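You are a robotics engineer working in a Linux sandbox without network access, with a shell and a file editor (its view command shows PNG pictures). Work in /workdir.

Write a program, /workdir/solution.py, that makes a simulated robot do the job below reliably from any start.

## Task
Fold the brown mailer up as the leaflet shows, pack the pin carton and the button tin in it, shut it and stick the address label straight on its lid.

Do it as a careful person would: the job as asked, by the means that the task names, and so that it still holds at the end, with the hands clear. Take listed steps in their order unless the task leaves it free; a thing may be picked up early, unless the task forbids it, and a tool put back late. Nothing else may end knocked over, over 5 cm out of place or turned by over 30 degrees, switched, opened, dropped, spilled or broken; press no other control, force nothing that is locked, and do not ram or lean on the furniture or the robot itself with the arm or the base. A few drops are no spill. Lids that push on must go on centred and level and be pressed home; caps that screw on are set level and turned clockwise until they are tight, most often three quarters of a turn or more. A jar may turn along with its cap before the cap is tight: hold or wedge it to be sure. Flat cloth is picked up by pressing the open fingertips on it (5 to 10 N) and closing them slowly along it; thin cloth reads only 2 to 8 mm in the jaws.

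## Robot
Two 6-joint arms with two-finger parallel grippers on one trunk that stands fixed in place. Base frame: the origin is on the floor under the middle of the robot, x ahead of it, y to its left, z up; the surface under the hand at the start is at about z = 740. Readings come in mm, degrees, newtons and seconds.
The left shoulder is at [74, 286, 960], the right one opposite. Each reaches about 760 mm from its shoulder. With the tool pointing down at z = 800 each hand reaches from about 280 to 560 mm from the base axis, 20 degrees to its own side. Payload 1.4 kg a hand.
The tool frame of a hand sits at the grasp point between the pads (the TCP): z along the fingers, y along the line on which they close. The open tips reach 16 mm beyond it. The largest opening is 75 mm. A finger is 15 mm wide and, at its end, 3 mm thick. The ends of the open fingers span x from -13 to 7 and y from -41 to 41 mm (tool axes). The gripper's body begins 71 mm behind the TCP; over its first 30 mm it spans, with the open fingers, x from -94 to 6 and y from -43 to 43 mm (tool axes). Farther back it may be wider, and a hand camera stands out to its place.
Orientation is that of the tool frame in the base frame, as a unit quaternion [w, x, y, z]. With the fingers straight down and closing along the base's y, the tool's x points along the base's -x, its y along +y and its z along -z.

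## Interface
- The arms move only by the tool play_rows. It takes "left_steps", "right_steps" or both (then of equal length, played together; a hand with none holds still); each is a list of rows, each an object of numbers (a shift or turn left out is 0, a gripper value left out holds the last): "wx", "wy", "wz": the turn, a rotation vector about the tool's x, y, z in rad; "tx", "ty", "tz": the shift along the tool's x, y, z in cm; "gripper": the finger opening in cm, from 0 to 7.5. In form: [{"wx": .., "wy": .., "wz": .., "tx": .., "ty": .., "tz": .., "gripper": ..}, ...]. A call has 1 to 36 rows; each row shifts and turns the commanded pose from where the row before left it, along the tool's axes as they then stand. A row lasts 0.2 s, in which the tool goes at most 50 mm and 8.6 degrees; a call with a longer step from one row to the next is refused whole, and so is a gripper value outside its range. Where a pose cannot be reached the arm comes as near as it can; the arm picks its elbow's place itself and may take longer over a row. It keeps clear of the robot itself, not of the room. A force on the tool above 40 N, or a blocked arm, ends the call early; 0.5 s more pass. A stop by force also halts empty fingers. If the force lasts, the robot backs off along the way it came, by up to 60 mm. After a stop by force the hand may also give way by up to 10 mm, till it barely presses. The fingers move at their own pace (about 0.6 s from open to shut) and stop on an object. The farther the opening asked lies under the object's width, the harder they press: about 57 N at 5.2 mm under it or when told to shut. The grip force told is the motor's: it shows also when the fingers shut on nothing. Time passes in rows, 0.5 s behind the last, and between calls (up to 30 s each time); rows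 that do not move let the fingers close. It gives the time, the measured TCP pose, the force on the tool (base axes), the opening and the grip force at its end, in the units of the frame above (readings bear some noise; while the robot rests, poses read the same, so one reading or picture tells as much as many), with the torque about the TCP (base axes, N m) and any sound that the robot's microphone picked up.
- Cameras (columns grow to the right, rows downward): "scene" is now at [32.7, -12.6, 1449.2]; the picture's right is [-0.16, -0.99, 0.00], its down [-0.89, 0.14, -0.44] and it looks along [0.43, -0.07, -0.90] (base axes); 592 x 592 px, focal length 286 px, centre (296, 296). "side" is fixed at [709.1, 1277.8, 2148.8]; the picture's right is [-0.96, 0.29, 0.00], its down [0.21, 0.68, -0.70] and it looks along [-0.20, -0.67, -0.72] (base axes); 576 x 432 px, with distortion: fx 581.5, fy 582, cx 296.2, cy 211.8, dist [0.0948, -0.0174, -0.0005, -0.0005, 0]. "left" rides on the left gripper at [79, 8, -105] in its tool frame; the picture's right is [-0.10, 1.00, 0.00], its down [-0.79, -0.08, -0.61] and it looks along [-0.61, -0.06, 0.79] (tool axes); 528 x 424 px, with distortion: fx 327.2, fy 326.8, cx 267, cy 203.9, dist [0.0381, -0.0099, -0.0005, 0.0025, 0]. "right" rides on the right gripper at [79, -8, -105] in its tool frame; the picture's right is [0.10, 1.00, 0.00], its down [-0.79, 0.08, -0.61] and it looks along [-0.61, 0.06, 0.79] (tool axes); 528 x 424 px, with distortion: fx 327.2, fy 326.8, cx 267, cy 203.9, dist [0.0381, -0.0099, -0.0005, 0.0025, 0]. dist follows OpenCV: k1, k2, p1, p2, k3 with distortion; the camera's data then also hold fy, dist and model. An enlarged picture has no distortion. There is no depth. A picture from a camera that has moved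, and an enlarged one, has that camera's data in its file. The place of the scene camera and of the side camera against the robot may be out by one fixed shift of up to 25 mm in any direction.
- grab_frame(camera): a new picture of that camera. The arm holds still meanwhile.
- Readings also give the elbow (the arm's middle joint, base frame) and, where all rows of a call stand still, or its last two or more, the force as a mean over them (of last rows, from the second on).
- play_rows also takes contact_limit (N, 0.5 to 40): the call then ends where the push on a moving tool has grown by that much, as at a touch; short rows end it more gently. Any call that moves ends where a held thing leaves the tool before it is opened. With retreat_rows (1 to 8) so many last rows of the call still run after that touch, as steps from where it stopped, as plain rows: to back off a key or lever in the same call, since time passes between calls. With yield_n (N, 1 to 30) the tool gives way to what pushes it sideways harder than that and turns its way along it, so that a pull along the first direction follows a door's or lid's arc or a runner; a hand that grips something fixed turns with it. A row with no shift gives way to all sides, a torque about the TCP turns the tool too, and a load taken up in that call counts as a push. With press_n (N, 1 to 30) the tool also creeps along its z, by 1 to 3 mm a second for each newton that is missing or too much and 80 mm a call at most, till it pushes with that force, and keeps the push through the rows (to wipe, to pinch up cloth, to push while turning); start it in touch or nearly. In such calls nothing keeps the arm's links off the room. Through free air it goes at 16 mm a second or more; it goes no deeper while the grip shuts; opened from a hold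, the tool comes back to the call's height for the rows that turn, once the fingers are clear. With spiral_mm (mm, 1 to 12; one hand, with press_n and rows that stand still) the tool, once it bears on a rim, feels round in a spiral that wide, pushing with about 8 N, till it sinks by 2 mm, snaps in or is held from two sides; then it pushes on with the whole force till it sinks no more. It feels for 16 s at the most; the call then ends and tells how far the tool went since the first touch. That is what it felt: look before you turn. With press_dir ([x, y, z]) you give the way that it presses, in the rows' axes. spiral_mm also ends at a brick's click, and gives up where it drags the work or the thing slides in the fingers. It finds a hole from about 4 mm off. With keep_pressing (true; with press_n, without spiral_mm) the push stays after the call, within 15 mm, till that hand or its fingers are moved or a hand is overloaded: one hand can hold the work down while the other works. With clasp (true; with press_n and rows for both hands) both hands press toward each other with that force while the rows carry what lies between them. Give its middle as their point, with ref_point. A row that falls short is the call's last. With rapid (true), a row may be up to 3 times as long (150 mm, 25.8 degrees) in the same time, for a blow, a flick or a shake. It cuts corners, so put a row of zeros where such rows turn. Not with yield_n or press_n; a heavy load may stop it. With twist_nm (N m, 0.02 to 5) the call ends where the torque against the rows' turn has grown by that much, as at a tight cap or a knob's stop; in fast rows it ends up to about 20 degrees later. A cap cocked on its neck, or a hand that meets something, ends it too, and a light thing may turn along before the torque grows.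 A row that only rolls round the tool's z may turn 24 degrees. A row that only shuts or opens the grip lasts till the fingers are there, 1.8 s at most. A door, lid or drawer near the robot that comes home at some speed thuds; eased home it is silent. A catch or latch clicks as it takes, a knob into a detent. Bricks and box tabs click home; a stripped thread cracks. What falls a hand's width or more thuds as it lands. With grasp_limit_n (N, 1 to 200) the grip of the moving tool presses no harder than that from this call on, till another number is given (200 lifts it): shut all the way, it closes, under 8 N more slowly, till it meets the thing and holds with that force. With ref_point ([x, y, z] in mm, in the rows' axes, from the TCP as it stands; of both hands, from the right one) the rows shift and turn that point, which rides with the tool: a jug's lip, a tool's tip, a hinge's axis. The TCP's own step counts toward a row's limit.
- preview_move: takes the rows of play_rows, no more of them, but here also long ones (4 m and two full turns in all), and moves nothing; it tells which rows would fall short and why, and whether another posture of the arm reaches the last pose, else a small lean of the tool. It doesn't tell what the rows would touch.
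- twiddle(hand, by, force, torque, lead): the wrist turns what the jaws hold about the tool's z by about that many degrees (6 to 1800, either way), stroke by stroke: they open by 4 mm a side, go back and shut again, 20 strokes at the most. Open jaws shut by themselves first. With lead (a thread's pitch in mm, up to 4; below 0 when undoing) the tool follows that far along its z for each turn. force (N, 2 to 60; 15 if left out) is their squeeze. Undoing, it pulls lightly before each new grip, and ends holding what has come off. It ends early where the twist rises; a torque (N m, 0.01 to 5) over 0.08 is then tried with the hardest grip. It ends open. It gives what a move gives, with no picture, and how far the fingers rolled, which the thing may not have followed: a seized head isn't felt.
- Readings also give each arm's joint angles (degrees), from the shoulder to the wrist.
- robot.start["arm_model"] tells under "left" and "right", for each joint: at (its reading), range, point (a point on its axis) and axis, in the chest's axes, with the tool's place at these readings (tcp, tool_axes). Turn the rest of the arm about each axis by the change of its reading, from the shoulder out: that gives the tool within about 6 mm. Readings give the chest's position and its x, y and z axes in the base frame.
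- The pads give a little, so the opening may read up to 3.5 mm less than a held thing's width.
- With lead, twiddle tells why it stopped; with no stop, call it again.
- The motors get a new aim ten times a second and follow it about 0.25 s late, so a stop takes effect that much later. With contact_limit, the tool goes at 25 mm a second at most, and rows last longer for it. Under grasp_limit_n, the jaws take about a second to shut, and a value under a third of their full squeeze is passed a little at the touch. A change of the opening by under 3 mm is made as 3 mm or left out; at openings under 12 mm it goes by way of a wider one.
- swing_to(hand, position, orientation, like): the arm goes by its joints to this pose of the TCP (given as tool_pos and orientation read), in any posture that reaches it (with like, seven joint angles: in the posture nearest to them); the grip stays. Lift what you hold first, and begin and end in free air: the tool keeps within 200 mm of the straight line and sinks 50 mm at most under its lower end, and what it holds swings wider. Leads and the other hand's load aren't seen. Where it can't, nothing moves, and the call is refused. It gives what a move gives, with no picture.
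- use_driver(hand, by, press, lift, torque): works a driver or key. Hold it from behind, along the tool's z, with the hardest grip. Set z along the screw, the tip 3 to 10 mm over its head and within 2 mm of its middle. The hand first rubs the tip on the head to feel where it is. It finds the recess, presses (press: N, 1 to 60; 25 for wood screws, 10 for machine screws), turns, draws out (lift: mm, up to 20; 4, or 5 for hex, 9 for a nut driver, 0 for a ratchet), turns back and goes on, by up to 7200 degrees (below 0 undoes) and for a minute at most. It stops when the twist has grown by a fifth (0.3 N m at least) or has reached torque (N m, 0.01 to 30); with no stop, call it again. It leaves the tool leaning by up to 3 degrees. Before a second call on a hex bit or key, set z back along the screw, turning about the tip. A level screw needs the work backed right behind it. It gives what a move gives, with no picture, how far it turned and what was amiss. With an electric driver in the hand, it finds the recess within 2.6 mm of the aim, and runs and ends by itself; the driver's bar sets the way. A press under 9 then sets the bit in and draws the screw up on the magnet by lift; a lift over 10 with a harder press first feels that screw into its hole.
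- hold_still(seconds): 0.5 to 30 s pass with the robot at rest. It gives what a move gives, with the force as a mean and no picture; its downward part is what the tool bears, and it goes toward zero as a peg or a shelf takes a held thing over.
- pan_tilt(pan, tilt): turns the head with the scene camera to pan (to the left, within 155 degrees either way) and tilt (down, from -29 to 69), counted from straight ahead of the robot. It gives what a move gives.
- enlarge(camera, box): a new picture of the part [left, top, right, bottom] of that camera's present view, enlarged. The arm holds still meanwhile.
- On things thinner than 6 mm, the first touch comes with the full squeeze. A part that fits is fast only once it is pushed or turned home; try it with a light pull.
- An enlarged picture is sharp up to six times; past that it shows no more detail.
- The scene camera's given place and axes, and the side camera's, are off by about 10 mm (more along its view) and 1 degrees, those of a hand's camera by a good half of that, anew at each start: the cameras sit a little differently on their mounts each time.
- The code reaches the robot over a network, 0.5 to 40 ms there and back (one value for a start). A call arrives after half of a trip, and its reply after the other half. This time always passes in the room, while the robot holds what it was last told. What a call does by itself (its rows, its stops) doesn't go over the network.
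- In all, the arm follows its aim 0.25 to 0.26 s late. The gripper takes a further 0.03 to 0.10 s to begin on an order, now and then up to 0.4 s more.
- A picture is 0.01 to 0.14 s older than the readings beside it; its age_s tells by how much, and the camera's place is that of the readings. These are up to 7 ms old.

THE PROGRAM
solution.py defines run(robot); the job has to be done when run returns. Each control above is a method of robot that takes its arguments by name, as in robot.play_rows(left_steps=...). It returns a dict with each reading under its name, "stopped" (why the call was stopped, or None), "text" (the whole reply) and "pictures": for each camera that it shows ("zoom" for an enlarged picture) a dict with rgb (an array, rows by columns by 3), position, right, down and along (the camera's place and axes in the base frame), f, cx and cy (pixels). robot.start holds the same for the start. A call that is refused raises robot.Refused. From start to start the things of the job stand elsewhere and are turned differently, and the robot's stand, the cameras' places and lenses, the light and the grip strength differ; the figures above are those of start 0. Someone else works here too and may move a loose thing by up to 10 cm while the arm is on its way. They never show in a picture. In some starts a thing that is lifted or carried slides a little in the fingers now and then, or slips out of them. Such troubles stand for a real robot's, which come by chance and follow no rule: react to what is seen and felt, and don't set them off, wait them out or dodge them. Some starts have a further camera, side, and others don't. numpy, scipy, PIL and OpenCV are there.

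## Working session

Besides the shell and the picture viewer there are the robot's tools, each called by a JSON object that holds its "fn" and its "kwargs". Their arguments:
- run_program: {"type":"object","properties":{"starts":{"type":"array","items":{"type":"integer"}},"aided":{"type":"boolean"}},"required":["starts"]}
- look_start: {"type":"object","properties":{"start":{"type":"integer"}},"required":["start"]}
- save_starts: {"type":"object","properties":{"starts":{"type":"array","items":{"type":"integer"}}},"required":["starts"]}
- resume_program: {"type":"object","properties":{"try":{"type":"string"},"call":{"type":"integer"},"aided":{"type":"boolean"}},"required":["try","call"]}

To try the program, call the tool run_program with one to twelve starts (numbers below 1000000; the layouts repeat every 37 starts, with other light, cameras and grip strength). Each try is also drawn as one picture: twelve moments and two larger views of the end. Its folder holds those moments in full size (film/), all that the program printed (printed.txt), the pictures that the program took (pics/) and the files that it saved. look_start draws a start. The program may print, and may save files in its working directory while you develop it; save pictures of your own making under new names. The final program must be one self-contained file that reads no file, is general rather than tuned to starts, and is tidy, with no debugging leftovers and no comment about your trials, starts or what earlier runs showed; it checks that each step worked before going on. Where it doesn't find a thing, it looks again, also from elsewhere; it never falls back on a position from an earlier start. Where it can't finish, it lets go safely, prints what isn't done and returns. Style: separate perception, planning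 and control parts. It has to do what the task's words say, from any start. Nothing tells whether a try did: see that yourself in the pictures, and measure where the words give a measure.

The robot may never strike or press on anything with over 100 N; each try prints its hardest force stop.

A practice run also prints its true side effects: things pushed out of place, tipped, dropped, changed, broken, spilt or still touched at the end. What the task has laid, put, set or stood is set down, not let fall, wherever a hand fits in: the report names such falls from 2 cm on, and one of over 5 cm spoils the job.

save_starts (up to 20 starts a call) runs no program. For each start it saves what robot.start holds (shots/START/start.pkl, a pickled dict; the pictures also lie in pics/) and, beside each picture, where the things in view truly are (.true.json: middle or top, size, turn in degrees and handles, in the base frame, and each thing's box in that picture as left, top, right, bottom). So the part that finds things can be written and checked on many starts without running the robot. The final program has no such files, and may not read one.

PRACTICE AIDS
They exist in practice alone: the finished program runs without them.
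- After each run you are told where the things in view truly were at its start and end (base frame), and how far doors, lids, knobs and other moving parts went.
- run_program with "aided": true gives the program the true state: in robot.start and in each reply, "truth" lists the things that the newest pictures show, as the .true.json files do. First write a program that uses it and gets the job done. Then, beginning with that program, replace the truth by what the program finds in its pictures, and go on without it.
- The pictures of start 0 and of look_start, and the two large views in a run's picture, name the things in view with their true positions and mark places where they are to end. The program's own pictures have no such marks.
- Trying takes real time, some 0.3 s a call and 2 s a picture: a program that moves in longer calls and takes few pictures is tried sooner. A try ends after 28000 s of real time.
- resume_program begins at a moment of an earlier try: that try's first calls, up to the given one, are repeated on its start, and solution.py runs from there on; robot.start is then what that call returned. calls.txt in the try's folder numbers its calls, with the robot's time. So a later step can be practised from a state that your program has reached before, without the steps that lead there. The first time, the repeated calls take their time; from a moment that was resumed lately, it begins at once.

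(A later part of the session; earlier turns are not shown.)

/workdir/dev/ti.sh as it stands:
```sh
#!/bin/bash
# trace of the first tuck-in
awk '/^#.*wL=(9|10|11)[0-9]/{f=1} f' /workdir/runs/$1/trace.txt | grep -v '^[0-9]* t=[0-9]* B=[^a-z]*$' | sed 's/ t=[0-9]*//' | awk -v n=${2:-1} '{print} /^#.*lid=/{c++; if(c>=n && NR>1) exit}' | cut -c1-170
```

```bash
cd /workdir && dev/ti.sh 129_start30; echo; dev/ti.sh 129_start33 2
```

```text
#682 [426. -25. -91.] wL=102   
  do r z=[-0.6  0.  -0.8] at=[ -5.  28. 221.] n=18 hold [-96. -16.  76.]
683 l tip=[-112 -29 125] e=[1 -2 0] F=[-0 1 2] w=0 B=[426 -25 -91],0  
686 l tip=[-91 -10 68] e=[-1 2 1] F=[-2 -5 1] w=0 B=[426 -25 -91],0  
687 l tip=[-90 -11 67] e=[0 1 -0] F=[-3 -3 0] w=0 B=[426 -25 -91],0  
688 l tip=[-90 -13 61] e=[16 10 12] F=[-1 0 20] w=0 B=[426 -25 -91],0 tL=89 iL=91 
689 r tip=[-15 28 207] e=[0 0 -1] F=[3 -6 -2] w=74 B=[426 -25 -91],0  
690 r tip=[-15 28 150] e=[0 0 1] F=[1 -0 2] w=74 B=[426 -25 -91],0  
692 r tip=[-15 29 149] e=[1 1 0] F=[0 -1 1] w=74 B=[426 -25 -91],0  
693 r tip=[-14 28 147] e=[1 -1 -2] F=[-1 4 1] w=74 B=[426 -25 -91],0  
694 r tip=[-12 -27 90] e=[-0 -8 -3] F=[1 -3 5] w=44 B=[426 -25 -91],0 tuck=100 lid=61 
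   ! 695 ['stopped in row 8 (right hand): the held thing left the tool; the commanded pose is now the measured one']
695 l tip=[-89 -13 62] e=[18 11 14] F=[-2 -2 6] w=0 r tip=[-14 -28 80] e=[-2 -5 2] F=[2 -1 2] w=41 B=[426 -25 -91],0 tuck=104 lid=71 front=91 stopped in row 8 (right hand
696 l tip=[-90 -14 61] e=[16 10 12] F=[-3 -1 18] w=0 r tip=[-14 -28 80] e=[0 0 1] F=[1 -1 3] w=40 B=[426 -25 -91],0 tuck=106 
697 r tip=[-14 -27 79] e=[-1 -4 0] F=[4 -8 5] w=40 B=[426 -25 -91],0  
698 r tip=[-15 -50 81] e=[-3 9 3] F=[1 -0 -1] w=75 B=[426 -25 -91],0 tuck=102 
699 r tip=[-13 -60 58] e=[-13 19 8] F=[-0 3 8] w=75 B=[426 -25 -91],0 front=89 tuck=88 lid=92 
700 r tip=[-16 -63 130] e=[-0 2 -2] F=[-1 3 -2] w=75 B=[426 -25 -91],0 back=91 
701 r tip=[416 -171 253] e=[-2 -0 0] F=[-0 2 -1] w=75 B=[426 -25 -91],0  
702 l tip=[-114 -28 122] e=[-1 -1 -3] F=[1 0 -3] w=0 B=[426 -25 -91],0  
703 l tip=[-171 -102 271] e=[-1 -1 -2] F=[1 4 3] w=74 B=[426 -25 -91],0  
704 r tip=[171 -95 273] e=[-1 1 1] F=[1 1 1] w=75 B=[426 -25 -91],0  
#708  lid=92 tuck=88 tL=89 iL=90  ERR tL=-7 iL=8 

#787 [406.  -6. -90.] wL=103   
  do r z=[-0.6  0.  -0.8] at=[ -5.  26. 221.] n=18 hold [-96. -16.  76.]
788 l tip=[-112 -28 125] e=[-0 0 -0] F=[-0 -1 1] w=0 B=[406 -6 -90],0  
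791 l tip=[-89 -12 67] e=[-0 1 -0] F=[-2 -4 2] w=0 B=[406 -6 -90],0  
792 l tip=[-89 -13 66] e=[-0 -0 -1] F=[1 4 -0] w=0 B=[406 -6 -90],0  
793 l tip=[-89 -13 68] e=[0 -0 0] F=[1 5 -1] w=0 B=[406 -6 -90],0  
794 l tip=[-91 -14 62] e=[14 11 13] F=[-0 0 15] w=0 B=[406 -6 -90],0  
795 r tip=[-13 25 212] e=[1 -1 3] F=[3 -5 -1] w=75 B=[406 -6 -90],0  
796 r tip=[-15 26 148] e=[-0 0 -1] F=[1 -1 2] w=75 B=[406 -6 -90],0  
799 r tip=[-14 23 147] e=[0 -2 -2] F=[-2 7 -0] w=75 B=[406 -6 -90],0  
800 r tip=[-8 -31 88] e=[3 -11 -4] F=[6 -7 3] w=44 B=[405 -7 -90],0 tuck=98 lid=63 
801 r tip=[-9 -37 77] e=[1 -11 -1] F=[2 -5 7] w=42 B=[407 -6 -90],0 tuck=88 lid=74 
802 r tip=[-15 -56 83] e=[-4 5 6] F=[1 -0 1] w=75 B=[407 -6 -90],0 tuck=65 lid=68 
803 r tip=[-14 -65 63] e=[-17 19 15] F=[1 -0 14] w=75 B=[407 -6 -90],0 tuck=45 lid=86 
804 r tip=[-14 -68 132] e=[-0 -1 -0] F=[1 1 -4] w=75 B=[407 -6 -90],0 tuck=52 lid=52 back=91 
805 r tip=[434 -158 254] e=[-1 -2 2] F=[-1 -0 -3] w=75 B=[407 -6 -90],0  
806 l tip=[-112 -30 126] e=[-0 -1 1] F=[2 1 -2] w=0 B=[407 -6 -90],0 iL=97 
807 l tip=[-170 -102 272] e=[-1 -1 -0] F=[0 1 -2] w=75 B=[407 -6 -90],0  
808 r tip=[174 -101 271] e=[2 -1 -1] F=[-0 4 3] w=75 B=[407 -6 -90],0  
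#812  lid=52 tuck=52   
  do r z=[-0.6  0.  -0.8] at=[ -5. -48. 194.] n=18 hold [-96. -16.  76.]
813 l tip=[-110 -29 126] e=[1 -1 1] F=[0 -1 2] w=0 B=[407 -6 -90],0  
816 l tip=[-89 -12 69] e=[-0 0 2] F=[-2 -4 1] w=0 B=[407 -6 -90],0  
817 l tip=[-88 -11 68] e=[-0 1 1] F=[-0 1 2] w=0 B=[407 -6 -90],0  
818 l tip=[-89 -12 67] e=[-0 0 -0] F=[0 2 1] w=0 B=[407 -6 -90],0  
819 l tip=[-90 -15 61] e=[15 10 12] F=[-2 -2 19] w=0 B=[407 -6 -90],0  
820 r tip=[-12 -49 181] e=[2 -0 -1] F=[4 -4 -1] w=75 B=[407 -6 -90],0  
821 r tip=[-14 -47 123] e=[0 2 2] F=[0 0 3] w=75 B=[407 -6 -90],0  
822 r tip=[-13 -48 121] e=[1 1 -1] F=[-1 2 1] w=75 B=[407 -6 -90],0  
824 r tip=[-15 -46 124] e=[-2 3 3] F=[2 -2 -1] w=75 B=[407 -6 -90],0  
825 r tip=[-6 -32 87] e=[3 -13 -6] F=[3 -8 2] w=45 B=[408 -6 -89],0 tuck=78 lid=74 
826 r tip=[-8 -36 75] e=[3 -13 -5] F=[3 -4 6] w=41 B=[409 -6 -89],0 lid=80 
827 r tip=[-16 -56 82] e=[-5 6 5] F=[-1 2 -1] w=75 B=[409 -6 -89],0 tuck=65 lid=71 
828 r tip=[-16 -65 64] e=[-18 20 15] F=[1 -0 13] w=75 B=[409 -6 -89],0 tuck=45 lid=86 
829 r tip=[-16 -67 134] e=[-1 1 2] F=[-0 1 -2] w=75 B=[409 -6 -89],0 tuck=52 lid=53 
830 r tip=[430 -166 255] e=[-2 -1 3] F=[-2 -2 -2] w=75 B=[409 -6 -89],0  
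831 l tip=[-113 -29 123] e=[-0 -1 -2] F=[1 -1 -2] w=0 B=[409 -7 -89],0  
832 l tip=[-173 -101 271] e=[-1 -1 -1] F=[-1 -1 -3] w=75 B=[409 -7 -89],0  
833 r tip=[169 -105 272] e=[-1 -1 -0] F=[-1 5 3] w=75 B=[409 -7 -89],0  
#837 [409.  -7. -89.]    
  do l z=[ 0.8  0.  -0.6] at=[  2. -49. 192.] n=18 hold [ 96. -16.  76.]
838 r tip=[112 -29 125] e=[0 -0 -0] F=[-0 -0 2] w=0 B=[409 -7 -89],0  
841 r tip=[91 -11 69] e=[1 2 1] F=[1 -3 1] w=0 B=[409 -7 -89],0  
842 r tip=[90 -13 67] e=[-0 0 -0] F=[-0 2 2] w=0 B=[409 -7 -89],0  
843 r tip=[91 -15 61] e=[-14 11 11] F=[1 0 15] w=0 B=[409 -7 -89],0  
844 l tip=[13 -50 180] e=[-1 -0 -1] F=[-1 -0 2] w=75 B=[409 -7 -89],0  
845 l tip=[15 -49 123] e=[-0 1 2] F=[0 0 2] w=75 B=[409 -6 -89],0  
846 l tip=[14 -49 121] e=[-1 1 0] F=[1 -0 4] w=75 B=[409 -6 -89],0  
847 l tip=[8 -30 86] e=[-2 -12 -7] F=[-4 -7 2] w=45 B=[409 -6 -89],0 tuck=90 lid=71 
848 l tip=[11 -34 76] e=[1 -12 -4] F=[-2 -3 6] w=40 B=[411 -6 -90],0 tR=82 tuck=82 lid=79 
849 l tip=[15 -56 80] e=[4 6 3] F=[2 3 -0] w=75 B=[411 -6 -90],0 tuck=65 lid=74 
850 l tip=[18 -62 65] e=[22 22 20] F=[-0 0 11] w=75 B=[411 -6 -90],0 tuck=48 lid=86 
851 l tip=[17 -68 131] e=[2 -0 -2] F=[1 0 -3] w=75 B=[411 -6 -90],0 tuck=52 lid=53 
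852 l tip=[-445 -162 251] e=[0 1 -2] F=[-1 2 -2] w=75 B=[411 -6 -90],0  
853 r tip=[112 -28 124] e=[-1 0 -1] F=[-1 0 -3] w=0 B=[411 -6 -90],0 iR=97 
854 r tip=[171 -100 272] e=[0 1 -0] F=[0 3 1] w=75 B=[411 -6 -90],0  
855 l tip=[-172 -103 271] e=[-1 -0 -1] F=[1 2 1] w=75 B=[411 -6 -90],0  
#859     
  do l z=[ 0.8  0.  -0.6] at=[  2. -49. 192.] n=18 hold [ 95. -18.  75.]
860 r tip=[112 -20 126] e=[-2 -1 0] F=[1 -4 -0] w=0 B=[411 -6 -90],0  
863 r tip=[90 -21 66] e=[1 -2 -0] F=[1 -2 2] w=0 B=[411 -6 -90],0  
865 r tip=[90 -17 66] e=[0 2 0] F=[0 -2 0] w=0 B=[411 -6 -90],0  
866 r tip=[90 -18 65] e=[1 1 -1] F=[0 0 1] w=0 B=[411 -6 -90],0  
867 r tip=[91 -20 59] e=[-11 -2 10] F=[0 1 15] w=0 B=[411 -6 -90],0  
868 l tip=[15 -49 181] e=[-0 1 -0] F=[1 -0 2] w=75 B=[411 -6 -90],0  
869 l tip=[15 -49 123] e=[0 1 2] F=[0 0 2] w=75 B=[411 -6 -90],0  
870 l tip=[14 -50 121] e=[-1 0 -0] F=[0 -1 2] w=75 B=[411 -6 -90],0  
871 l tip=[6 -30 86] e=[-3 -12 -7] F=[-3 -6 3] w=45 B=[411 -6 -90],0 tuck=90 lid=71 
872 l tip=[10 -34 76] e=[-1 -12 -4] F=[-3 -4 7] w=41 B=[412 -6 -90],0 tuck=82 lid=79 
873 l tip=[14 -55 80] e=[3 6 3] F=[2 3 -2] w=75 B=[412 -6 -90],0 tuck=65 lid=74 
874 l tip=[17 -61 65] e=[21 23 20] F=[1 -0 12] w=75 B=[412 -6 -90],0 tuck=49 lid=86 
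875 l tip=[16 -67 131] e=[1 0 -2] F=[1 -0 -3] w=75 B=[412 -6 -90],0 tuck=52 lid=53 
876 l tip=[-445 -163 251] e=[1 1 -2] F=[-1 2 -0] w=75 B=[412 -6 -90],0  
877 r tip=[113 -21 124] e=[-1 -1 -1] F=[-0 1 -2] w=0 B=[412 -6 -90],0  
878 r tip=[174 -101 272] e=[2 -1 -0] F=[-1 2 -1] w=75 B=[412 -6 -90],0  
879 l tip=[-170 -101 271] e=[-1 0 -1] F=[-2 -2 -3] w=75 B=[412 -6 -90],0  
#883     
  do r z=[-0.6  0.  -0.8] at=[ -5. -49. 193.] n=18 hold [-96. -16.  76.]
884 l tip=[-112 -27 125] e=[-0 0 -0] F=[-1 -1 2] w=0 B=[412 -6 -90],0  
887 l tip=[-88 -12 69] e=[0 0 1] F=[-2 -4 1] w=0 B=[412 -6 -90],0  
888 l tip=[-88 -10 68] e=[1 2 1] F=[-0 -0 1] w=0 B=[412 -6 -90],0  
889 l tip=[-89 -12 66] e=[-0 -0 -1] F=[1 2 -0] w=0 B=[412 -6 -90],0  
890 l tip=[-88 -9 69] e=[0 3 1] F=[-2 -4 0] w=0 B=[412 -6 -90],0  
891 l tip=[-91 -14 61] e=[14 10 13] F=[-0 1 17] w=0 B=[412 -6 -90],0  
892 r tip=[-15 -49 183] e=[-1 0 2] F=[1 0 2] w=75 B=[412 -6 -90],0  
893 r tip=[-14 -49 120] e=[0 0 -1] F=[2 -3 1] w=75 B=[412 -6 -90],0  
894 r tip=[-5 -33 84] e=[5 -14 -9] F=[5 -8 2] w=44 B=[413 -6 -90],0 tuck=85 lid=73 
895 r tip=[-7 -37 74] e=[3 -13 -6] F=[1 -5 7] w=41 B=[415 -5 -89],0 tuck=81 lid=79 
896 r tip=[-14 -57 79] e=[-3 6 2] F=[-1 1 -2] w=75 B=[415 -5 -89],0 tuck=65 lid=73 
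897 r tip=[-15 -65 63] e=[-17 20 14] F=[3 -4 16] w=75 B=[415 -5 -89],0 tuck=41 lid=87 
898 r tip=[-16 -68 130] e=[-1 1 -2] F=[0 0 -2] w=75 B=[415 -5 -89],0 tuck=52 lid=54 
899 r tip=[431 -169 252] e=[-1 2 -1] F=[-0 1 -2] w=75 B=[415 -5 -89],0  
900 l tip=[-112 -29 125] e=[-1 -0 0] F=[1 1 -3] w=0 B=[415 -5 -89],0  
901 l tip=[-172 -99 273] e=[-1 1 1] F=[-1 2 -2] w=74 B=[415 -5 -89],0  
902 r tip=[172 -105 271] e=[1 -1 -1] F=[0 1 -0] w=75 B=[415 -5 -89],0  
#906 [415.  -5. -89.]    
TROUBLE shutting the lid did not work
907 l tip=[-172 -112 294] e=[-1 -1 -1] F=[-0 1 -2] w=74 B=[415 -5 -89],0  
908 r tip=[170 -114 294] e=[-1 1 -0] F=[-0 1 -2] w=75 B=[415 -5 -89],0  
#912     
  do r z=[-0.6  0.  -0.8] at=[ -5. -49. 192.] n=18 hold [-96. -16.  76.]
913 l tip=[-110 -28 125] e=[1 0 1] F=[1 0 2] w=0 B=[415 -5 -89],0  
916 l tip=[-89 -12 68] e=[-1 1 1] F=[-2 -4 1] w=0 B=[415 -5 -89],0  
917 l tip=[-87 -12 67] e=[1 0 -1] F=[1 3 0] w=0 B=[415 -5 -89],0  
919 l tip=[-89 -14 62] e=[15 11 13] F=[-0 1 16] w=0 B=[415 -5 -89],0 tL=84 
920 l tip=[-89 -15 61] e=[15 10 13] F=[-1 -3 14] w=0 r tip=[-12 -49 180] e=[2 1 -0] F=[1 -2 1] w=75 B=[415 -5 -89],0  
921 r tip=[-13 -50 122] e=[1 0 2] F=[0 0 2] w=75 B=[415 -5 -89],0  
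922 r tip=[-13 -50 120] e=[1 0 -0] F=[0 -3 1] w=75 B=[415 -5 -89],0  
923 r tip=[-5 -33 84] e=[4 -15 -9] F=[4 -8 3] w=45 B=[415 -5 -89],0 tuck=70 lid=78 
924 r tip=[-8 -37 73] e=[3 -14 -7] F=[3 -4 7] w=41 B=[417 -5 -88],0 lid=84 
925 r tip=[-14 -57 79] e=[-3 6 2] F=[-1 2 -1] w=75 B=[417 -5 -88],0 tuck=65 lid=73 
926 r tip=[-15 -65 63] e=[-16 20 14] F=[4 -3 15] w=75 B=[417 -5 -88],0 tuck=42 lid=87 
927 r tip=[-16 -68 131] e=[-1 0 -1] F=[-1 1 -3] w=75 B=[417 -5 -88],0 tuck=52 lid=54 
928 r tip=[427 -181 252] e=[-2 -0 -0] F=[-2 -0 -2] w=75 B=[417 -5 -88],0  
929 l tip=[-111 -28 124] e=[1 -1 -1] F=[0 -1 -3] w=0 B=[417 -5 -88],0 iL=95 
930 l tip=[-174 -97 272] e=[-2 -0 -0] F=[-0 1 -1] w=75 B=[417 -5 -88],0  
931 r tip=[171 -107 271] e=[2 -0 -1] F=[0 -1 -2] w=75 B=[417 -5 -88],0  
#935 [417.  -5. -88.] iL=95   
  do l z=[ 0.6  0.  -0.8] at=[  5. -49. 192.] n=18 hold [ 95. -18.  75.]
936 r tip=[113 -20 127] e=[-1 1 2] F=[0 -1 1] w=0 B=[417 -5 -88],0  
939 r tip=[91 -20 67] e=[1 -0 1] F=[0 0 2] w=0 B=[417 -5 -88],0  
940 r tip=[90 -20 66] e=[0 0 0] F=[1 1 2] w=0 B=[417 -5 -88],0  
941 r tip=[91 -21 59] e=[-11 -1 10] F=[1 1 16] w=0 B=[417 -5 -88],0  
942 l tip=[15 -49 183] e=[-1 2 3] F=[-1 -0 2] w=75 B=[417 -5 -88],0  
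943 l tip=[16 -51 120] e=[-0 -0 -0] F=[0 -1 1] w=75 B=[417 -5 -88],0  
944 l tip=[8 -30 86] e=[-3 -12 -7] F=[-3 -8 2] w=44 B=[417 -5 -88],0 tuck=87 lid=72 
945 l tip=[11 -35 74] e=[-2 -14 -6] F=[-3 -5 8] w=41 B=[417 -5 -89],0 tuck=79 lid=80 
946 l tip=[15 -54 79] e=[2 6 1] F=[1 3 -1] w=75 B=[417 -5 -89],0 tuck=65 lid=74 
947 l tip=[16 -63 63] e=[17 20 15] F=[-4 -4 18] w=75 B=[418 -5 -89],0 tuck=38 lid=87 
948 l tip=[17 -67 129] e=[1 0 -3] F=[1 -0 -3] w=75 B=[418 -5 -89],0 tuck=52 lid=54 
949 l tip=[-446 -162 252] e=[2 0 -1] F=[-1 2 -0] w=75 B=[418 -5 -89],0  
950 r tip=[114 -20 123] e=[-0 -1 -2] F=[-1 0 -3] w=0 B=[418 -5 -89],0  
951 r tip=[172 -104 271] e=[1 -0 -1] F=[0 2 1] w=75 B=[418 -5 -89],0  
952 l tip=[-172 -98 270] e=[-1 1 -2] F=[-0 2 -1] w=75 B=[418 -5 -89],0  
#956  iL=95   
  do r z=[-0.8  0.  -0.6] at=[ -2. -49. 191.] n=18 hold [-95. -18.  75.]
957 l tip=[-112 -19 126] e=[-0 1 1] F=[-1 -5 -0] w=0 B=[418 -5 -89],0  
960 l tip=[-88 -19 67] e=[-0 1 1] F=[-0 1 2] w=0 B=[418 -5 -89],0  
962 l tip=[-89 -20 60] e=[12 -2 12] F=[-1 3 17] w=0 B=[418 -5 -89],0  
963 r tip=[-12 -51 180] e=[1 -0 -0] F=[1 -1 1] w=75 B=[418 -5 -89],0  
964 r tip=[-14 -51 122] e=[-1 0 1] F=[1 0 2] w=75 B=[418 -5 -89],0  
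965 r tip=[-13 -50 121] e=[-0 1 1] F=[1 -1 2] w=75 B=[418 -5 -89],0  
967 r tip=[-12 -50 120] e=[1 -1 -1] F=[0 2 2] w=75 B=[417 -5 -89],0  
968 r tip=[-4 -33 85] e=[3 -14 -7] F=[4 -7 2] w=44 B=[418 -5 -89],0 tuck=91 lid=70 
969 r tip=[-9 -37 74] e=[-0 -16 -5] F=[4 -4 6] w=41 B=[418 -5 -88],0 tL=86 tuck=82 lid=79 
970 r tip=[-13 -56 80] e=[-3 5 3] F=[-1 1 -2] w=75 B=[418 -5 -88],0 tuck=65 lid=73 
971 r tip=[-17 -63 64] e=[-20 21 18] F=[2 -2 11] w=75 B=[418 -5 -88],0 tuck=49 lid=86 
972 r tip=[-15 -68 132] e=[-1 -1 -1] F=[-0 -0 -3] w=75 B=[418 -5 -88],0 tuck=52 lid=54 
973 r tip=[427 -182 251] e=[-2 0 -1] F=[1 2 -1] w=75 B=[418 -5 -88],0  
974 l tip=[-112 -19 123] e=[-0 -2 -2] F=[-0 0 -3] w=0 B=[418 -5 -88],0  
975 l tip=[-173 -95 272] e=[-1 -0 -1] F=[0 4 1] w=75 B=[418 -5 -88],0  
976 r tip=[170 -106 271] e=[1 -0 -1] F=[1 2 0] w=75 B=[418 -5 -88],0  
#980  tL=85 iL=94   
  do l z=[ 0.8  0.  -0.6] at=[  2. -49. 191.] n=18 hold [ 96. -16.  76.]
981 r tip=[112 -29 127] e=[-1 0 2] F=[0 0 2] w=0 B=[418 -5 -88],0  
984 r tip=[92 -13 68] e=[1 1 1] F=[2 -5 1] w=0 B=[418 -5 -88],0  
985 r tip=[91 -13 68] e=[1 1 0] F=[-0 2 1] w=0 B=[418 -5 -88],0  
986 r tip=[92 -14 67] e=[1 -0 -1] F=[1 3 -2] w=0 B=[418 -5 -88],0  
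987 r tip=[90 -13 68] e=[-1 1 1] F=[-2 4 -2] w=0 B=[418 -5 -88],0  
988 r tip=[91 -16 61] e=[-14 11 12] F=[1 0 13] w=0 B=[418 -5 -88],0  
989 l tip=[13 -48 181] e=[-1 2 0] F=[-0 1 1] w=75 B=[418 -5 -88],0  
990 l tip=[13 -49 121] e=[-1 1 0] F=[-1 -0 3] w=75 B=[418 -5 -88],0  
992 l tip=[7 -30 86] e=[-2 -12 -6] F=[-4 -8 2] w=44 B=[419 -5 -89],0 tuck=90 lid=71 
993 l tip=[11 -35 76] e=[1 -12 -3] F=[-3 -4 6] w=41 B=[421 -6 -89],0 tuck=82 lid=79 
994 l tip=[14 -57 81] e=[4 6 4] F=[1 -2 -2] w=75 B=[421 -6 -89],0 tuck=65 lid=74 
995 l tip=[19 -63 65] e=[24 22 21] F=[0 -1 11] w=75 B=[421 -6 -89],0 tuck=48 lid=86 
996 l tip=[16 -68 132] e=[1 1 -1] F=[-0 -0 -3] w=75 B=[421 -6 -89],0 tuck=52 lid=54 
997 l tip=[-446 -165 253] e=[3 1 -0] F=[1 1 -2] w=75 B=[421 -6 -89],0  
998 r tip=[110 -29 126] e=[-2 2 1] F=[-1 4 -1] w=0 B=[421 -6 -89],0  
999 r tip=[170 -105 273] e=[0 -0 0] F=[-1 5 1] w=74 B=[421 -6 -89],0  
1000 l tip=[-173 -99 271] e=[-0 1 -1] F=[-0 3 1] w=75 B=[421 -6 -89],0  
#1004 [421.  -6. -89.] tL=85 iL=94   
  do r z=[-0.6  0.  -0.8] at=[ -5. -49. 192.] n=18 hold [-95. -18.  75.]
1005 l tip=[-113 -17 125] e=[-1 1 -0] F=[-1 -5 -1] w=0 B=[421 -6 -89],0  
1008 l tip=[-90 -19 66] e=[-2 -0 0] F=[-1 -1 1] w=0 B=[421 -6 -89],0  
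1009 l tip=[-89 -18 66] e=[-0 0 0] F=[-2 -3 2] w=0 B=[421 -6 -89],0  
1010 l tip=[-89 -19 60] e=[12 -2 12] F=[0 2 17] w=0 B=[421 -6 -89],0  
1011 r tip=[-15 -52 180] e=[1 -1 -1] F=[2 -2 1] w=74 B=[421 -6 -89],0  
1012 r tip=[-15 -50 121] e=[0 0 1] F=[1 0 2] w=74 B=[421 -6 -89],0  
1013 r tip=[-9 -31 87] e=[1 -13 -6] F=[1 -4 3] w=44 B=[421 -6 -89],0 lid=79 tuck=66 
1014 r tip=[-10 -34 75] e=[2 -13 -5] F=[3 -4 8] w=40 B=[421 -6 -89],0 lid=86 tuck=59 
1015 r tip=[-17 -54 81] e=[-5 7 4] F=[-3 4 -1] w=75 B=[421 -6 -89],0 tuck=62 lid=71 
1016 r tip=[-16 -65 64] e=[-17 19 15] F=[2 -3 15] w=75 B=[421 -6 -89],0 tuck=43 lid=87 
1017 r tip=[-17 -65 133] e=[-2 2 1] F=[-1 2 -2] w=75 B=[421 -6 -89],0 tuck=52 lid=54 
1018 r tip=[430 -177 253] e=[-1 -0 0] F=[-1 -0 -3] w=75 B=[421 -6 -89],0  
1019 l tip=[-110 -18 124] e=[1 0 -1] F=[1 -1 -3] w=0 B=[421 -5 -89],0  
1020 l tip=[-171 -99 272] e=[-1 -1 -0] F=[0 -0 -1] w=75 B=[421 -5 -89],0  
1021 r tip=[171 -103 271] e=[0 -0 -1] F=[0 2 0] w=75 B=[421 -5 -89],0  
#1025  tL=85 iL=94   
TROUBLE shutting the lid did not work
1026 l tip=[-445 -166 252] e=[2 -0 -1] F=[1 -1 0] w=75 B=[421 -5 -89],0  
1027 r tip=[432 -177 252] e=[-1 0 -0] F=[-3 -3 -3] w=75 B=[421 -5 -89],0  
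```

{"fn": "resume_program", "kwargs": {"try": "129_start33", "call": 787, "aided": true}}

```text
start 33: the program ran to its end; ended at 1955 s after 22 calls; force stops 0; side effects: pc box lid is still touched; pc box left roll is still touched; picture: runs/130_start33/film.png
truly, at the start (base frame, mm): brown mailer middle [472.0, 164.0, 741.0], turned 75.0 degrees; pin carton middle [409.0, 556.0, 748.0], turned -40.0 degrees; brown mailer inside top [468.0, 165.0, 743.0], turned 75.0 degrees; button tin middle [296.0, 508.0, 748.0], turned -59.0 degrees; address label middle [493.0, -204.0, 815.0], turned -125.0 degrees; brown mailer left lid wing middle [286.0, 106.0, 741.0], turned to 0.0 degrees (shut 90.0, open 0.0); brown mailer right lid wing middle [338.0, 306.0, 741.0], turned to 0.0 degrees (shut 90.0, open 0.0); brown mailer tuck flap middle [237.0, 225.0, 741.0], turned to -0.0 degrees (shut 90.0, open 0.0); brown mailer lid middle [312.0, 206.0, 741.0], turned to -0.0 degrees (shut 90.0, open 0.0); brown mailer left back ear middle [364.0, 75.0, 741.0], turned to 0.0 degrees (shut 90.0, open 0.0); brown mailer right back ear middle [421.0, 295.0, 741.0], turned to 0.0 degrees (shut 90.0, open 0.0); brown mailer back wall middle [391.0, 185.0, 741.0], turned to -0.0 degrees (shut 90.0, open 0.0); brown mailer left inner wall middle [424.0, -16.0, 741.0], turned to 0.0 degrees (shut 90.0, open 0.0); brown mailer left wall top middle [432.0, 14.0, 741.0], turned to 0.0 degrees (shut 90.0, open 0.0); brown mailer left outer wall middle [441.0, 46.0, 741.0], turned to -0.0 degrees (shut 90.0, open 0.0); brown mailer right outer wall middle [503.0, 283.0, 741.0], turned to -0.0 degrees (shut 90.0, open 0.0)
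truly, at the end (base frame, mm): brown mailer middle [410.0, -9.0, 741.0], turned -89.0 degrees; pin carton middle [409.0, 22.0, 751.0], turned 1.0 degrees; brown mailer inside top [414.0, -9.0, 743.0], turned -89.0 degrees; button tin middle [409.0, -45.0, 751.0], turned -179.0 degrees; address label middle [493.0, -204.0, 815.0], turned -125.0 degrees; brown mailer left wall top middle [408.0, 80.0, 800.0], turned to 82.5 degrees (shut 90.0, open 0.0); brown mailer front wall middle [355.0, -10.0, 770.0], turned to 89.4 degrees (shut 90.0, open 0.0); brown mailer tuck flap middle [358.0, -10.0, 769.0], turned to 88.0 degrees (shut 90.0, open 0.0); brown mailer left lid wing middle [409.0, 68.0, 776.0], turned to 102.4 degrees (shut 90.0, open 0.0); brown mailer left inner wall middle [409.0, 77.0, 772.0], turned to 97.9 degrees (shut 90.0, open 0.0); brown mailer left front ear middle [378.0, 81.0, 769.0], turned to 90.0 degrees (shut 90.0, open 0.0); brown mailer left outer wall middle [408.0, 84.0, 771.0], turned to 90.4 degrees (shut 90.0, open 0.0); brown mailer left back ear middle [438.0, 81.0, 769.0], turned to 90.1 degrees (shut 90.0, open 0.0); brown mailer lid middle [410.0, -9.0, 797.0], turned to 91.5 degrees (shut 90.0, open 0.0); brown mailer right front ear middle [380.0, -99.0, 769.0], turned to 89.5 degrees (shut 90.0, open 0.0); brown mailer right lid wing middle [411.0, -87.0, 776.0], turned to 101.9 degrees (shut 90.0, open 0.0)
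truly, parts that move: brown mailer left lid wing turns from 90 (shut) to 0 (open) degrees: 0 at the start, -0.7 to 172 on the way, 102.4 at the end; brown mailer right lid wing turns from 90 (shut) to 0 (open) degrees: 0 at the start, -0.6 to 172 on the way, 101.9 at the end; brown mailer tuck flap turns from 90 (shut) to 0 (open) degrees: -0 at the start, -26.1 to 115.9 on the way, 88 at the end; brown mailer lid turns from 90 (shut) to 0 (open) degrees: -0 at the start, -1.2 to 91.5 on the way, 91.5 at the end; brown mailer left back ear turns from 90 (shut) to 0 (open) degrees: 0 at the start, -27.8 to 150.8 on the way, 90.1 at the end; brown mailer right back ear turns from 90 (shut) to 0 (open) degrees: 0 at the start, -27.8 to 151.1 on the way, 89.5 at the end; brown mailer back wall turns from 90 (shut) to 0 (open) degrees: -0 at the start, -0 to 147.8 on the way, 89.8 at the end; brown mailer left inner wall turns from 90 (shut) to 0 (open) degrees: 0 at the start, 0 to 109.4 on the way, 97.9 at the end
tuck 64.7 65.62096571574295 right [-0.8  0.  -0.6]
1 plan -0/66 true -0.2/64.7 off [1. 0. 0.] aim [ 1. -1.  0.] edge [  8. 185.] w=75 
5 plan 52/66 true 46.5/64.7 off [1. 2. 2.] aim [ 3. -7. -3.] edge [-70. 112.] w=75 
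7 plan 52/78 true 47.8/85.7 off [ 1. -0.  2.] aim [ 2.  0. -1.] edge [-61.  93.] w=58 
8 plan 52/91 true 48.2/97.2 off [ 1. -0.  1.] aim [ 2.  2. -0.] edge [-53.  85.] w=54 
10 plan 53/112 true 47.3/115.9 off [1. 4. 5.] aim [2. 8. 3.] edge [-38.  79.] w=44 
11 plan 62/113 true 55.3/115.9 off [0. 3. 5.] aim [3. 5. 0.] edge [-40.  67.] w=44 
12 plan 71/110 true 69.3/108.3 off [-2. -2.  3.] aim [-2. -3.  2.] edge [-46.  43.] w=40 
13 plan 71/104 true 65.4/103.7 off [-2.  4.  2.] aim [  2. -11.  -5.] edge [-51.  51.] w=75 
15 plan 91/88 true 91.5/88.0 off [ 1. -6. -4.] aim [ 16. -22. -18.] edge [-51.   4.] w=75 
real 81 cpu 2
```

```bash
cd /workdir && sed -n 1,215p src/d_plan.py
```

```text
# =========================================================================== planning: room and reach

Step = namedtuple("Step", "pose opening pace wait squeeze force foot exact shape",
                  defaults=(15, 0, 200, None, TIP, False, None))
Step.__doc__ = """A tool pose, reached at pace (mm a row) and kept for wait (s).

The tool exerts force with its point foot; shape is the mailer as it then is.
"""
Plan = namedtuple("Plan", "arm stroke helper hold")
Option = namedtuple("Option", "arm stroke balls score")
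Lead = namedtuple("Lead", "arm spot poses balls merit")


class Stroke:
    """What one hand does, against the mailer's base: it comes to the first step, works, and leaves."""

    def __init__(self, work, leave, footing=(), touches=(), merit=0):
        self.work, self.leave, self.touches, self.merit = work, leave, touches, merit
        self.steps = work + leave
        self.footing = np.reshape(footing, (-1, 3))
        self.poses = np.array([step.pose for step in self.steps])
        self.openings = np.array([step.opening for step in self.steps], float)
        self.forces = np.array([0 if step.force is None else norm(step.force) for step in self.steps])

    @cached_property
    def swept(self):
        """Points above the table through which those corners of the mailer go that the stroke moves."""
        corners = np.array([step.shape.own_corners for step in self.work if step.shape] or [np.zeros((1, 3))])
        return corners[(corners[..., 2] > 20) & (norm(corners - corners[0]) > 10)]

    def room(self, balls, mailer):
        """Least room between an arm's balls at each step and those panels that they are not to touch."""
        shapes, least, touched = [step.shape or mailer for step in self.steps], 500, among(self.touches)
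        for shape in set(shapes):
            room = shape.distances(balls[[each is shape for each in shapes]]) - Arm.RADII[:balls.shape[1]]
            room[touched | shape.flat, :, Arm.FINGERS] = least
            least = min(least, room.min())
        return least


def roomy(strokes, mailer, least=2):
    """Those strokes in which the hand keeps clear of the mailer; more room is a merit."""
    kept = []
    for stroke in strokes:
        room = stroke.room(Arm.hand_balls(stroke.poses, stroke.openings), mailer)
        if room >= least:
            stroke.merit += 2 * min(room, 10) + min(room, 22)
            kept.append(stroke)
    return kept


def clearance(balls, solids):
    """For each row of an arm's balls, the room between them and the nearest solid."""
    return np.min([(solid.distance(balls) - Arm.RADII).min(1) for solid in solids], 0)


def apart(balls, others, part=Arm.WHOLE):
    """For each row of an arm's balls, the room between them and the other arm."""
    balls, others, radii = balls[..., part, :], others[..., part, :], Arm.RADII[part]
    squares = (balls ** 2).sum(-1)[..., None] + (others ** 2).sum(-1)[..., None, :] - 2 * balls @ others.swapaxes(-1, -2)
    return (np.sqrt(np.abs(squares)) - radii[:, None] - radii).min((-1, -2))


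def height(balls, part):
    return (balls[:, part, 2] - Arm.RADII[part]).min(1) - TABLE


def sweep(arm, start, end, mm=40, degrees=7):
    """Rows of a straight move in joint space."""
    T = linkage(np.linspace(start, end, 21), arm.side)[0]
    far, angle = gap(T[:-1], T[1:])
    count = int(max(1, np.ceil(20 * max(far.max() / mm, angle.max() / degrees))))
    return np.linspace(start, end, count + 1)[1:]


def akin(places, place, mm):
    """Which places of the mailer lie within so many mm of a place, and within a quarter as many degrees."""
    return (norm((places - place)[:, :2]) < mm) & (abs(wrap(places[:, 2] - place[2])) < mm / 4)


def open_route(lengths, is_open):
    """The legs of the shortest route from node 0 to node 1; only legs that come into question are tested."""
    tested = set()
    for _ in range(600):
        cost, before = dijkstra(lengths, indices=1, return_predecessors=True)
        if not np.isfinite(cost[0]):
            break
        legs = [(0, before[0])]
        while legs[-1][1] != 1:
            legs.append((legs[-1][1], before[legs[-1][1]]))
        for a, b in legs:
            if (a, b) not in tested and not is_open(a, b):
                lengths[a, b] = lengths[b, a] = 0
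                break
            tested.add((a, b))
        else:
            return legs
    return None


class Planner:
    """Chooses hands, strokes, ways through free air, and places for the mailer."""

    HANDY = np.array([430, 0, -90])  # the place of the mailer that suits both hands best

    def __init__(self, world, arms):
        self.world, self.arms = world, arms
        self.random = np.random.default_rng(0)
        self.busy = set()  # the arms that hold or press on something
        self.whim = 0  # how much merit may be given up for doing a thing in another way
        self.shunned = []  # places to which the hands have failed to slide the mailer

    def other(self, arm):
        return next(each for each in self.arms if each is not arm)

    def room(self, balls, spare=(), force=0):
        """Room of an arm's balls from the robot's body, from the arm itself and from the things beside the mailer.

        For each newton of force the arm is aimed a millimetre off, and the robot keeps that aim clear of its body.
        """
        things = [solid for name, solid in self.world.things.items() if name not in spare]
        own = norm(balls[:, Arm.HAND, None] - balls[:, None, Arm.UPPER]) - Arm.RADII[Arm.HAND, None] - 66
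        return np.min([clearance(balls, things) - 6, clearance(balls, BODY) - 3 - force, own.min((1, 2))], 0)

    def path(self, arm, goal, opening, load=None):
        """Rows that take an arm through free air to the joint readings goal; load holds points of what it carries."""
        others, mailer = self.other(arm).standing, self.world.mailer

        def room(rows):
            balls = arm.balls(rows, opening)
            rooms = [self.room(balls), apart(balls, others) - 10, height(balls, Arm.WHOLE)]
            if mailer:
                rooms.append(clearance(balls, [mailer]))
            if load is not None:
                carried = np.array([apply(T, load) for T in arm.pose_at(rows)])
                rooms += [solid.distance(carried).min(1) for solid in (mailer, *self.world.things.values())]
            return np.array(rooms), balls[:, 0]

        ends, tips = room(np.array([arm.aim, goal]))
        if ends[1, 1] < 0:
            raise Trouble(f"the {self.other(arm).hand} arm is in the way")

        def free(rows, least):
            left, tip = room(rows)
            return (left >= np.minimum(least, (ends[:, None] - 3 + 0.1 * norm(tip[:, None] - tips)).min(2))).all(0)

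        if free(sweep(arm, arm.aim, goal, 15, 5), 25).all():
            return sweep(arm, arm.aim, goal)
        for least, count in ((25, 40), (18, 150), (10, 300)):
            stations = self.stations(arm, goal, count)
            nodes = np.vstack([arm.aim, goal, stations[free(stations, least)]])
            lengths = norm((nodes[:, None] - nodes) * [3, 3, 3, 1.5, 1.5, 1]) ** 1.15 + 0.2
            route = open_route(lengths, lambda a, b: free(sweep(arm, nodes[a], nodes[b], 15, 5), least).all())
            if route:
                return np.vstack([sweep(arm, nodes[a], nodes[b]) for a, b in route])
        raise Trouble(f"no free way for the {arm.hand} arm")

    def stations(self, arm, goal, count):
        """Postures by way of which an arm may go to goal."""
        ends = np.array([arm.aim, goal])
        between_ends = arm.aim + self.random.uniform(0, 1, (count, 1)) * (goal - arm.aim)
        raised = frame(self.random.uniform([-130, -150, 0], [100, 150, 220], (count, 3))) @ arm.pose_at(between_ends)
        withdrawn = [frame(up * EZ) @ T @ frame(-back * EZ) for T in arm.pose_at(ends)
                     for up, back in ((40, 0), (100, 0), (180, 0), (0, 50), (0, 110), (70, 70))]
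        rows, slack = arm.reach(np.vstack([raised, withdrawn]))
        nearby = (ends + self.random.normal(0, 0.25, (count // 2, 2, 6))).reshape(-1, 6)
        return np.vstack([rows[slack > 3], np.clip(nearby, LOW + 0.06, HIGH - 0.06), self.parked(arm)])

    @staticmethod
    def parked(arm):
        return arm.reach(frame([250, 440 * arm.side, 1010], attitude(15 * arm.side)))[0]

    def outlooks(self, arm, point, attitudes, distances):
        """Those postures in free air from which an arm's camera sees a point, and the way from the point to the camera."""
        poses = np.array([looking_at(point, R, distance) for R in attitudes for distance in distances])
        rows, slack = arm.reach(poses)
        balls, mailer = arm.balls(rows, 75), self.world.mailer
        room = np.minimum(self.room(balls), height(balls, Arm.WHOLE) - 70)
        if mailer:
            room = np.minimum(room, clearance(balls, [mailer]))
        if self.other(arm) in self.busy:
            room = np.minimum(room, apart(balls, self.other(arm).standing) - 10)
        free = (slack > 5) & (room > 35)
        return rows[free], (poses[free] @ arm.mount)[:, :3, 3] - point

    def vantage(self, arm, aside=0):
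        """The posture in which an arm's camera overlooks the mailer from the arm's own side."""
        corners = self.world.mailer.corners if self.world.mailer else np.array([[450, 0, TABLE]])
        middle = (corners.min(0) + corners.max(0)) / 2 - np.ptp(corners[:, 2]) / 8 * EZ
        attitudes = [attitude(-arm.side * heading, pitch) for heading in range(0, 111, 10) for pitch in range(5, 46, 5)]
        for share in (0, 0.4, 1):
            rows, ways = self.outlooks(arm, middle + share * ([460, 120 * arm.side, TABLE] - middle), attitudes, (360, 410, 460, 510))
            if len(rows):
                return rows[norm(ways - turn(EZ, -arm.side * (65 + aside)) @ [-330, 0, 350]).argmin()]
        raise Trouble(f"the {arm.hand} camera cannot be brought to overlook the mailer")

    def close_looks(self, arm, point, distances):
        """Postures from which an arm's camera sees a point, and for each how many degrees it looks off the vertical."""
        attitudes = [attitude(bearing(point - arm.shoulder) + heading, pitch, roll)
                     for heading, pitch, roll in product(range(-100, 101, 20), range(-36, 37, 12), range(-30, 31, 15))]
        rows, ways = self.outlooks(arm, point, attitudes, distances)
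        if not len(rows):
            raise Trouble(f"the {arm.hand} camera cannot be brought to look closely")
        return rows, np.degrees(np.arccos(unit(ways)[:, 2]))

    def looks_down(self, arm, point, distances):
        """Two unlike postures from which an arm's camera sees a point from nearly straight above."""
        rows, slants = self.close_looks(arm, point, distances)
        first = rows[(slants + 4 * norm(rows - arm.aim)).argmin()]
        return first, rows[(slants - 12 * norm(rows - first)).argmin()]

    def round_trip(self, arm, point, count):
        """Postures as unlike each other as may be, from which an arm's camera sees a point."""
```

```bash
cd /workdir && sed -n 1,150p src/g_hands.py; grep -n "def attitude" -A8 src/a_geom.py
```

```text
# =========================================================================== control: working with the hands

class Hands:
    """Carries plans out."""

    def __init__(self, motion, eyes, planner):
        self.motion, self.eyes, self.planner = motion, eyes, planner
        self.world, self.arms, self.busy = planner.world, planner.arms, planner.busy

    def way_to(self, arm, goal, opening, load=None):
        """Rows that lead through free air to the joint readings goal; the other arm is parked if it bars the way."""
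        try:
            return np.vstack([arm.aim, self.planner.path(arm, goal, opening, load)])
        except Trouble:
            other = self.planner.other(arm)
            if other in self.busy:
                raise
            self.motion.glide(other, self.planner.path(other, self.planner.parked(other), other.opening), other.opening)
            return np.vstack([arm.aim, self.planner.path(arm, goal, opening, load)])

    def travel(self, arm, goal, opening=75):
        """Take an arm through free air to the joint readings goal."""
        for _ in range(2):
            if np.abs(goal - arm.aim).max() < 1e-3:
                return
            narrow = min(opening, arm.opening)
            rows = self.way_to(arm, goal, narrow)
            if self.motion.glide(arm, np.vstack([rows[1:], goal]), [narrow] * (len(rows) - 1) + [opening]):
                return self.motion.trim(arm, 0.7)
            self.motion.glide(arm, rows[norm(rows - arm.q).argmin()::-1][:4], narrow)
        raise Trouble(f"the {arm.hand} arm is blocked")

    def carry(self, arm, pose, load):
        """Take a hand and the points of its load to a pose; False if the robot stopped on the way."""
        self.busy.add(arm)
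        return self.motion.glide(arm, self.way_to(arm, arm.reach(pose)[0], arm.opening, load)[1:], 0, carrying=True)

    def park(self, arm):
        self.travel(arm, self.planner.parked(arm))

    def make_way(self, arm, poses):
        """Park the other arm if it stands where an arm is to go."""
        other = self.planner.other(arm)
        if other not in self.busy and apart(arm.balls(arm.reach(poses)[0], 75), other.standing).min() < 50:
            self.park(other)

    def go(self, arm, goal):
        self.make_way(arm, arm.pose_at(goal))
        self.travel(arm, goal)

    def back_off(self, arm):
        """Let go, and draw the fingers out the way they point."""
        opening = min(75, arm.opening + 16) if arm.opening > 1.2 else 0
        self.busy.discard(arm)
        for _ in range(3):
            out = frame(15 * EZ) @ arm.aimed @ frame(-65 * EZ)
            self.motion.play({arm: [(arm.aim, opening)] * 3})
            if self.motion.glide(arm, arm.reach(between(arm.aimed, out, 12, 6))[0], opening):
                return

    def let_go(self):
        for arm in sorted(self.busy, key=lambda arm: -arm.pose[2, 3]):
            self.back_off(arm)

    def work(self, arm, steps, move=np.eye(4)):
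        """Follow steps that are given against the mailer's base, displaced by a move, and back off if that fails."""
        done = self.motion.follow(arm, steps, move @ self.world.mailer.base)
        if not done:
            self.back_off(arm)
        return done

    def mailer_stays(self, arm):
        """Glance at the mailer before a hand touches it; False if it has been moved by more than a stroke can allow for."""
        before = self.world.mailer
        views = [self.eyes.view("scene", widened(before.corners, 110)), self.eyes.view(arm.hand)]
        self.world.mailer = displaced(views, before)
        return self.world.mailer.offset(before) < 18

    def begin(self, arm, stroke, check=None):
        """Bring a hand to a stroke's first step and, if check agrees there, do its work; if False, the hand is clear."""
        try:
            self.travel(arm, arm.reach(self.world.mailer.base @ stroke.poses[0])[0], stroke.openings[0])
        except Trouble:
            return False
        if check and not check(arm):
            return False
        self.busy.add(arm)
        return self.work(arm, stroke.work[1:])

    def finish(self, arm, stroke, move=np.eye(4)):
        done = self.work(arm, stroke.leave, move)
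        self.busy.discard(arm)
        return done

    def perform(self, plan, check=None):
        """Do a stroke, with the other hand holding the mailer or out of the way; False if it was broken off.

        check tells a hand that has come near whether its goal is still in place, if that is not the mailer.
        """
        world, before, (arm, stroke, helper, hold) = self.world, self.world.mailer, plan
        check = check or self.mailer_stays

        def expect(step):
            folds = step.shape.folds if step.shape else {}
            world.mailer = world.mailer.but(**{name: angle for name, angle in folds.items() if angle != before[name]})

        self.make_way(helper or arm, before.base @ (hold or stroke).poses)
        if hold:
            if not self.begin(helper, hold, check):
                return False
            expect(hold.work[-1])
        pressed = hold and len(hold.footing)
        done = self.begin(arm, stroke, None if pressed else check) and self.finish(arm, stroke)
        if done:
            expect(stroke.leave[-1])
        if hold:
            self.make_way(helper, before.base @ hold.poses)
            self.finish(helper, hold)
            expect(hold.leave[-1])
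        world.mailer = world.mailer.but(heel=0)
        return done

    def drag(self, strokes):
        """Slide the mailer under the fingertips of both hands."""
        self.make_way(self.arms[0], self.world.mailer.base @ strokes[self.arms[0]].poses[:3])
        pressing = list(takewhile(lambda arm: self.begin(arm, strokes[arm], self.mailer_stays), self.arms))
        base = self.world.mailer.base

        def catching_up(arm):
            last, rest = strokes[arm].leave[-4:-2]
            lag = (apply(last.pose, TIP) - apply(inverse(base) @ arm.pose, TIP)) * [1, 1, 0]
            return [last._replace(pose=frame(unit(lag) * min(norm(lag), 30)) @ last.pose), rest]
        done = (len(pressing) == 2 and self.motion.follow_together({arm: strokes[arm].leave[:-3] for arm in pressing}, base)
                and self.motion.follow_together({arm: catching_up(arm) for arm in pressing}, base))
        for arm in pressing:
            if done:
                self.work(arm, strokes[arm].leave[-2:])
            else:
                self.back_off(arm)
        self.busy.clear()
        return done


# =========================================================================== control: looking about

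class Lookout:
    """Brings the cameras to where they see something, and keeps the world up to date."""

177:def attitude(heading, pitch=0, roll=0):
178-    """Tool rotation: fingers down with the body towards heading, tipped forward, rolled about the heading."""
179-    return turn(EZ, heading) @ turn(EX, roll) @ turn(EY, -pitch) @ np.diag([-1.0, 1, -1])
180-
181-
182-def tool_at(point, rotation, tip=TIP):
183-    """Tool frame that puts a point of the tool at a point."""
184-    return frame(point - rotation @ tip, rotation)
185-
```

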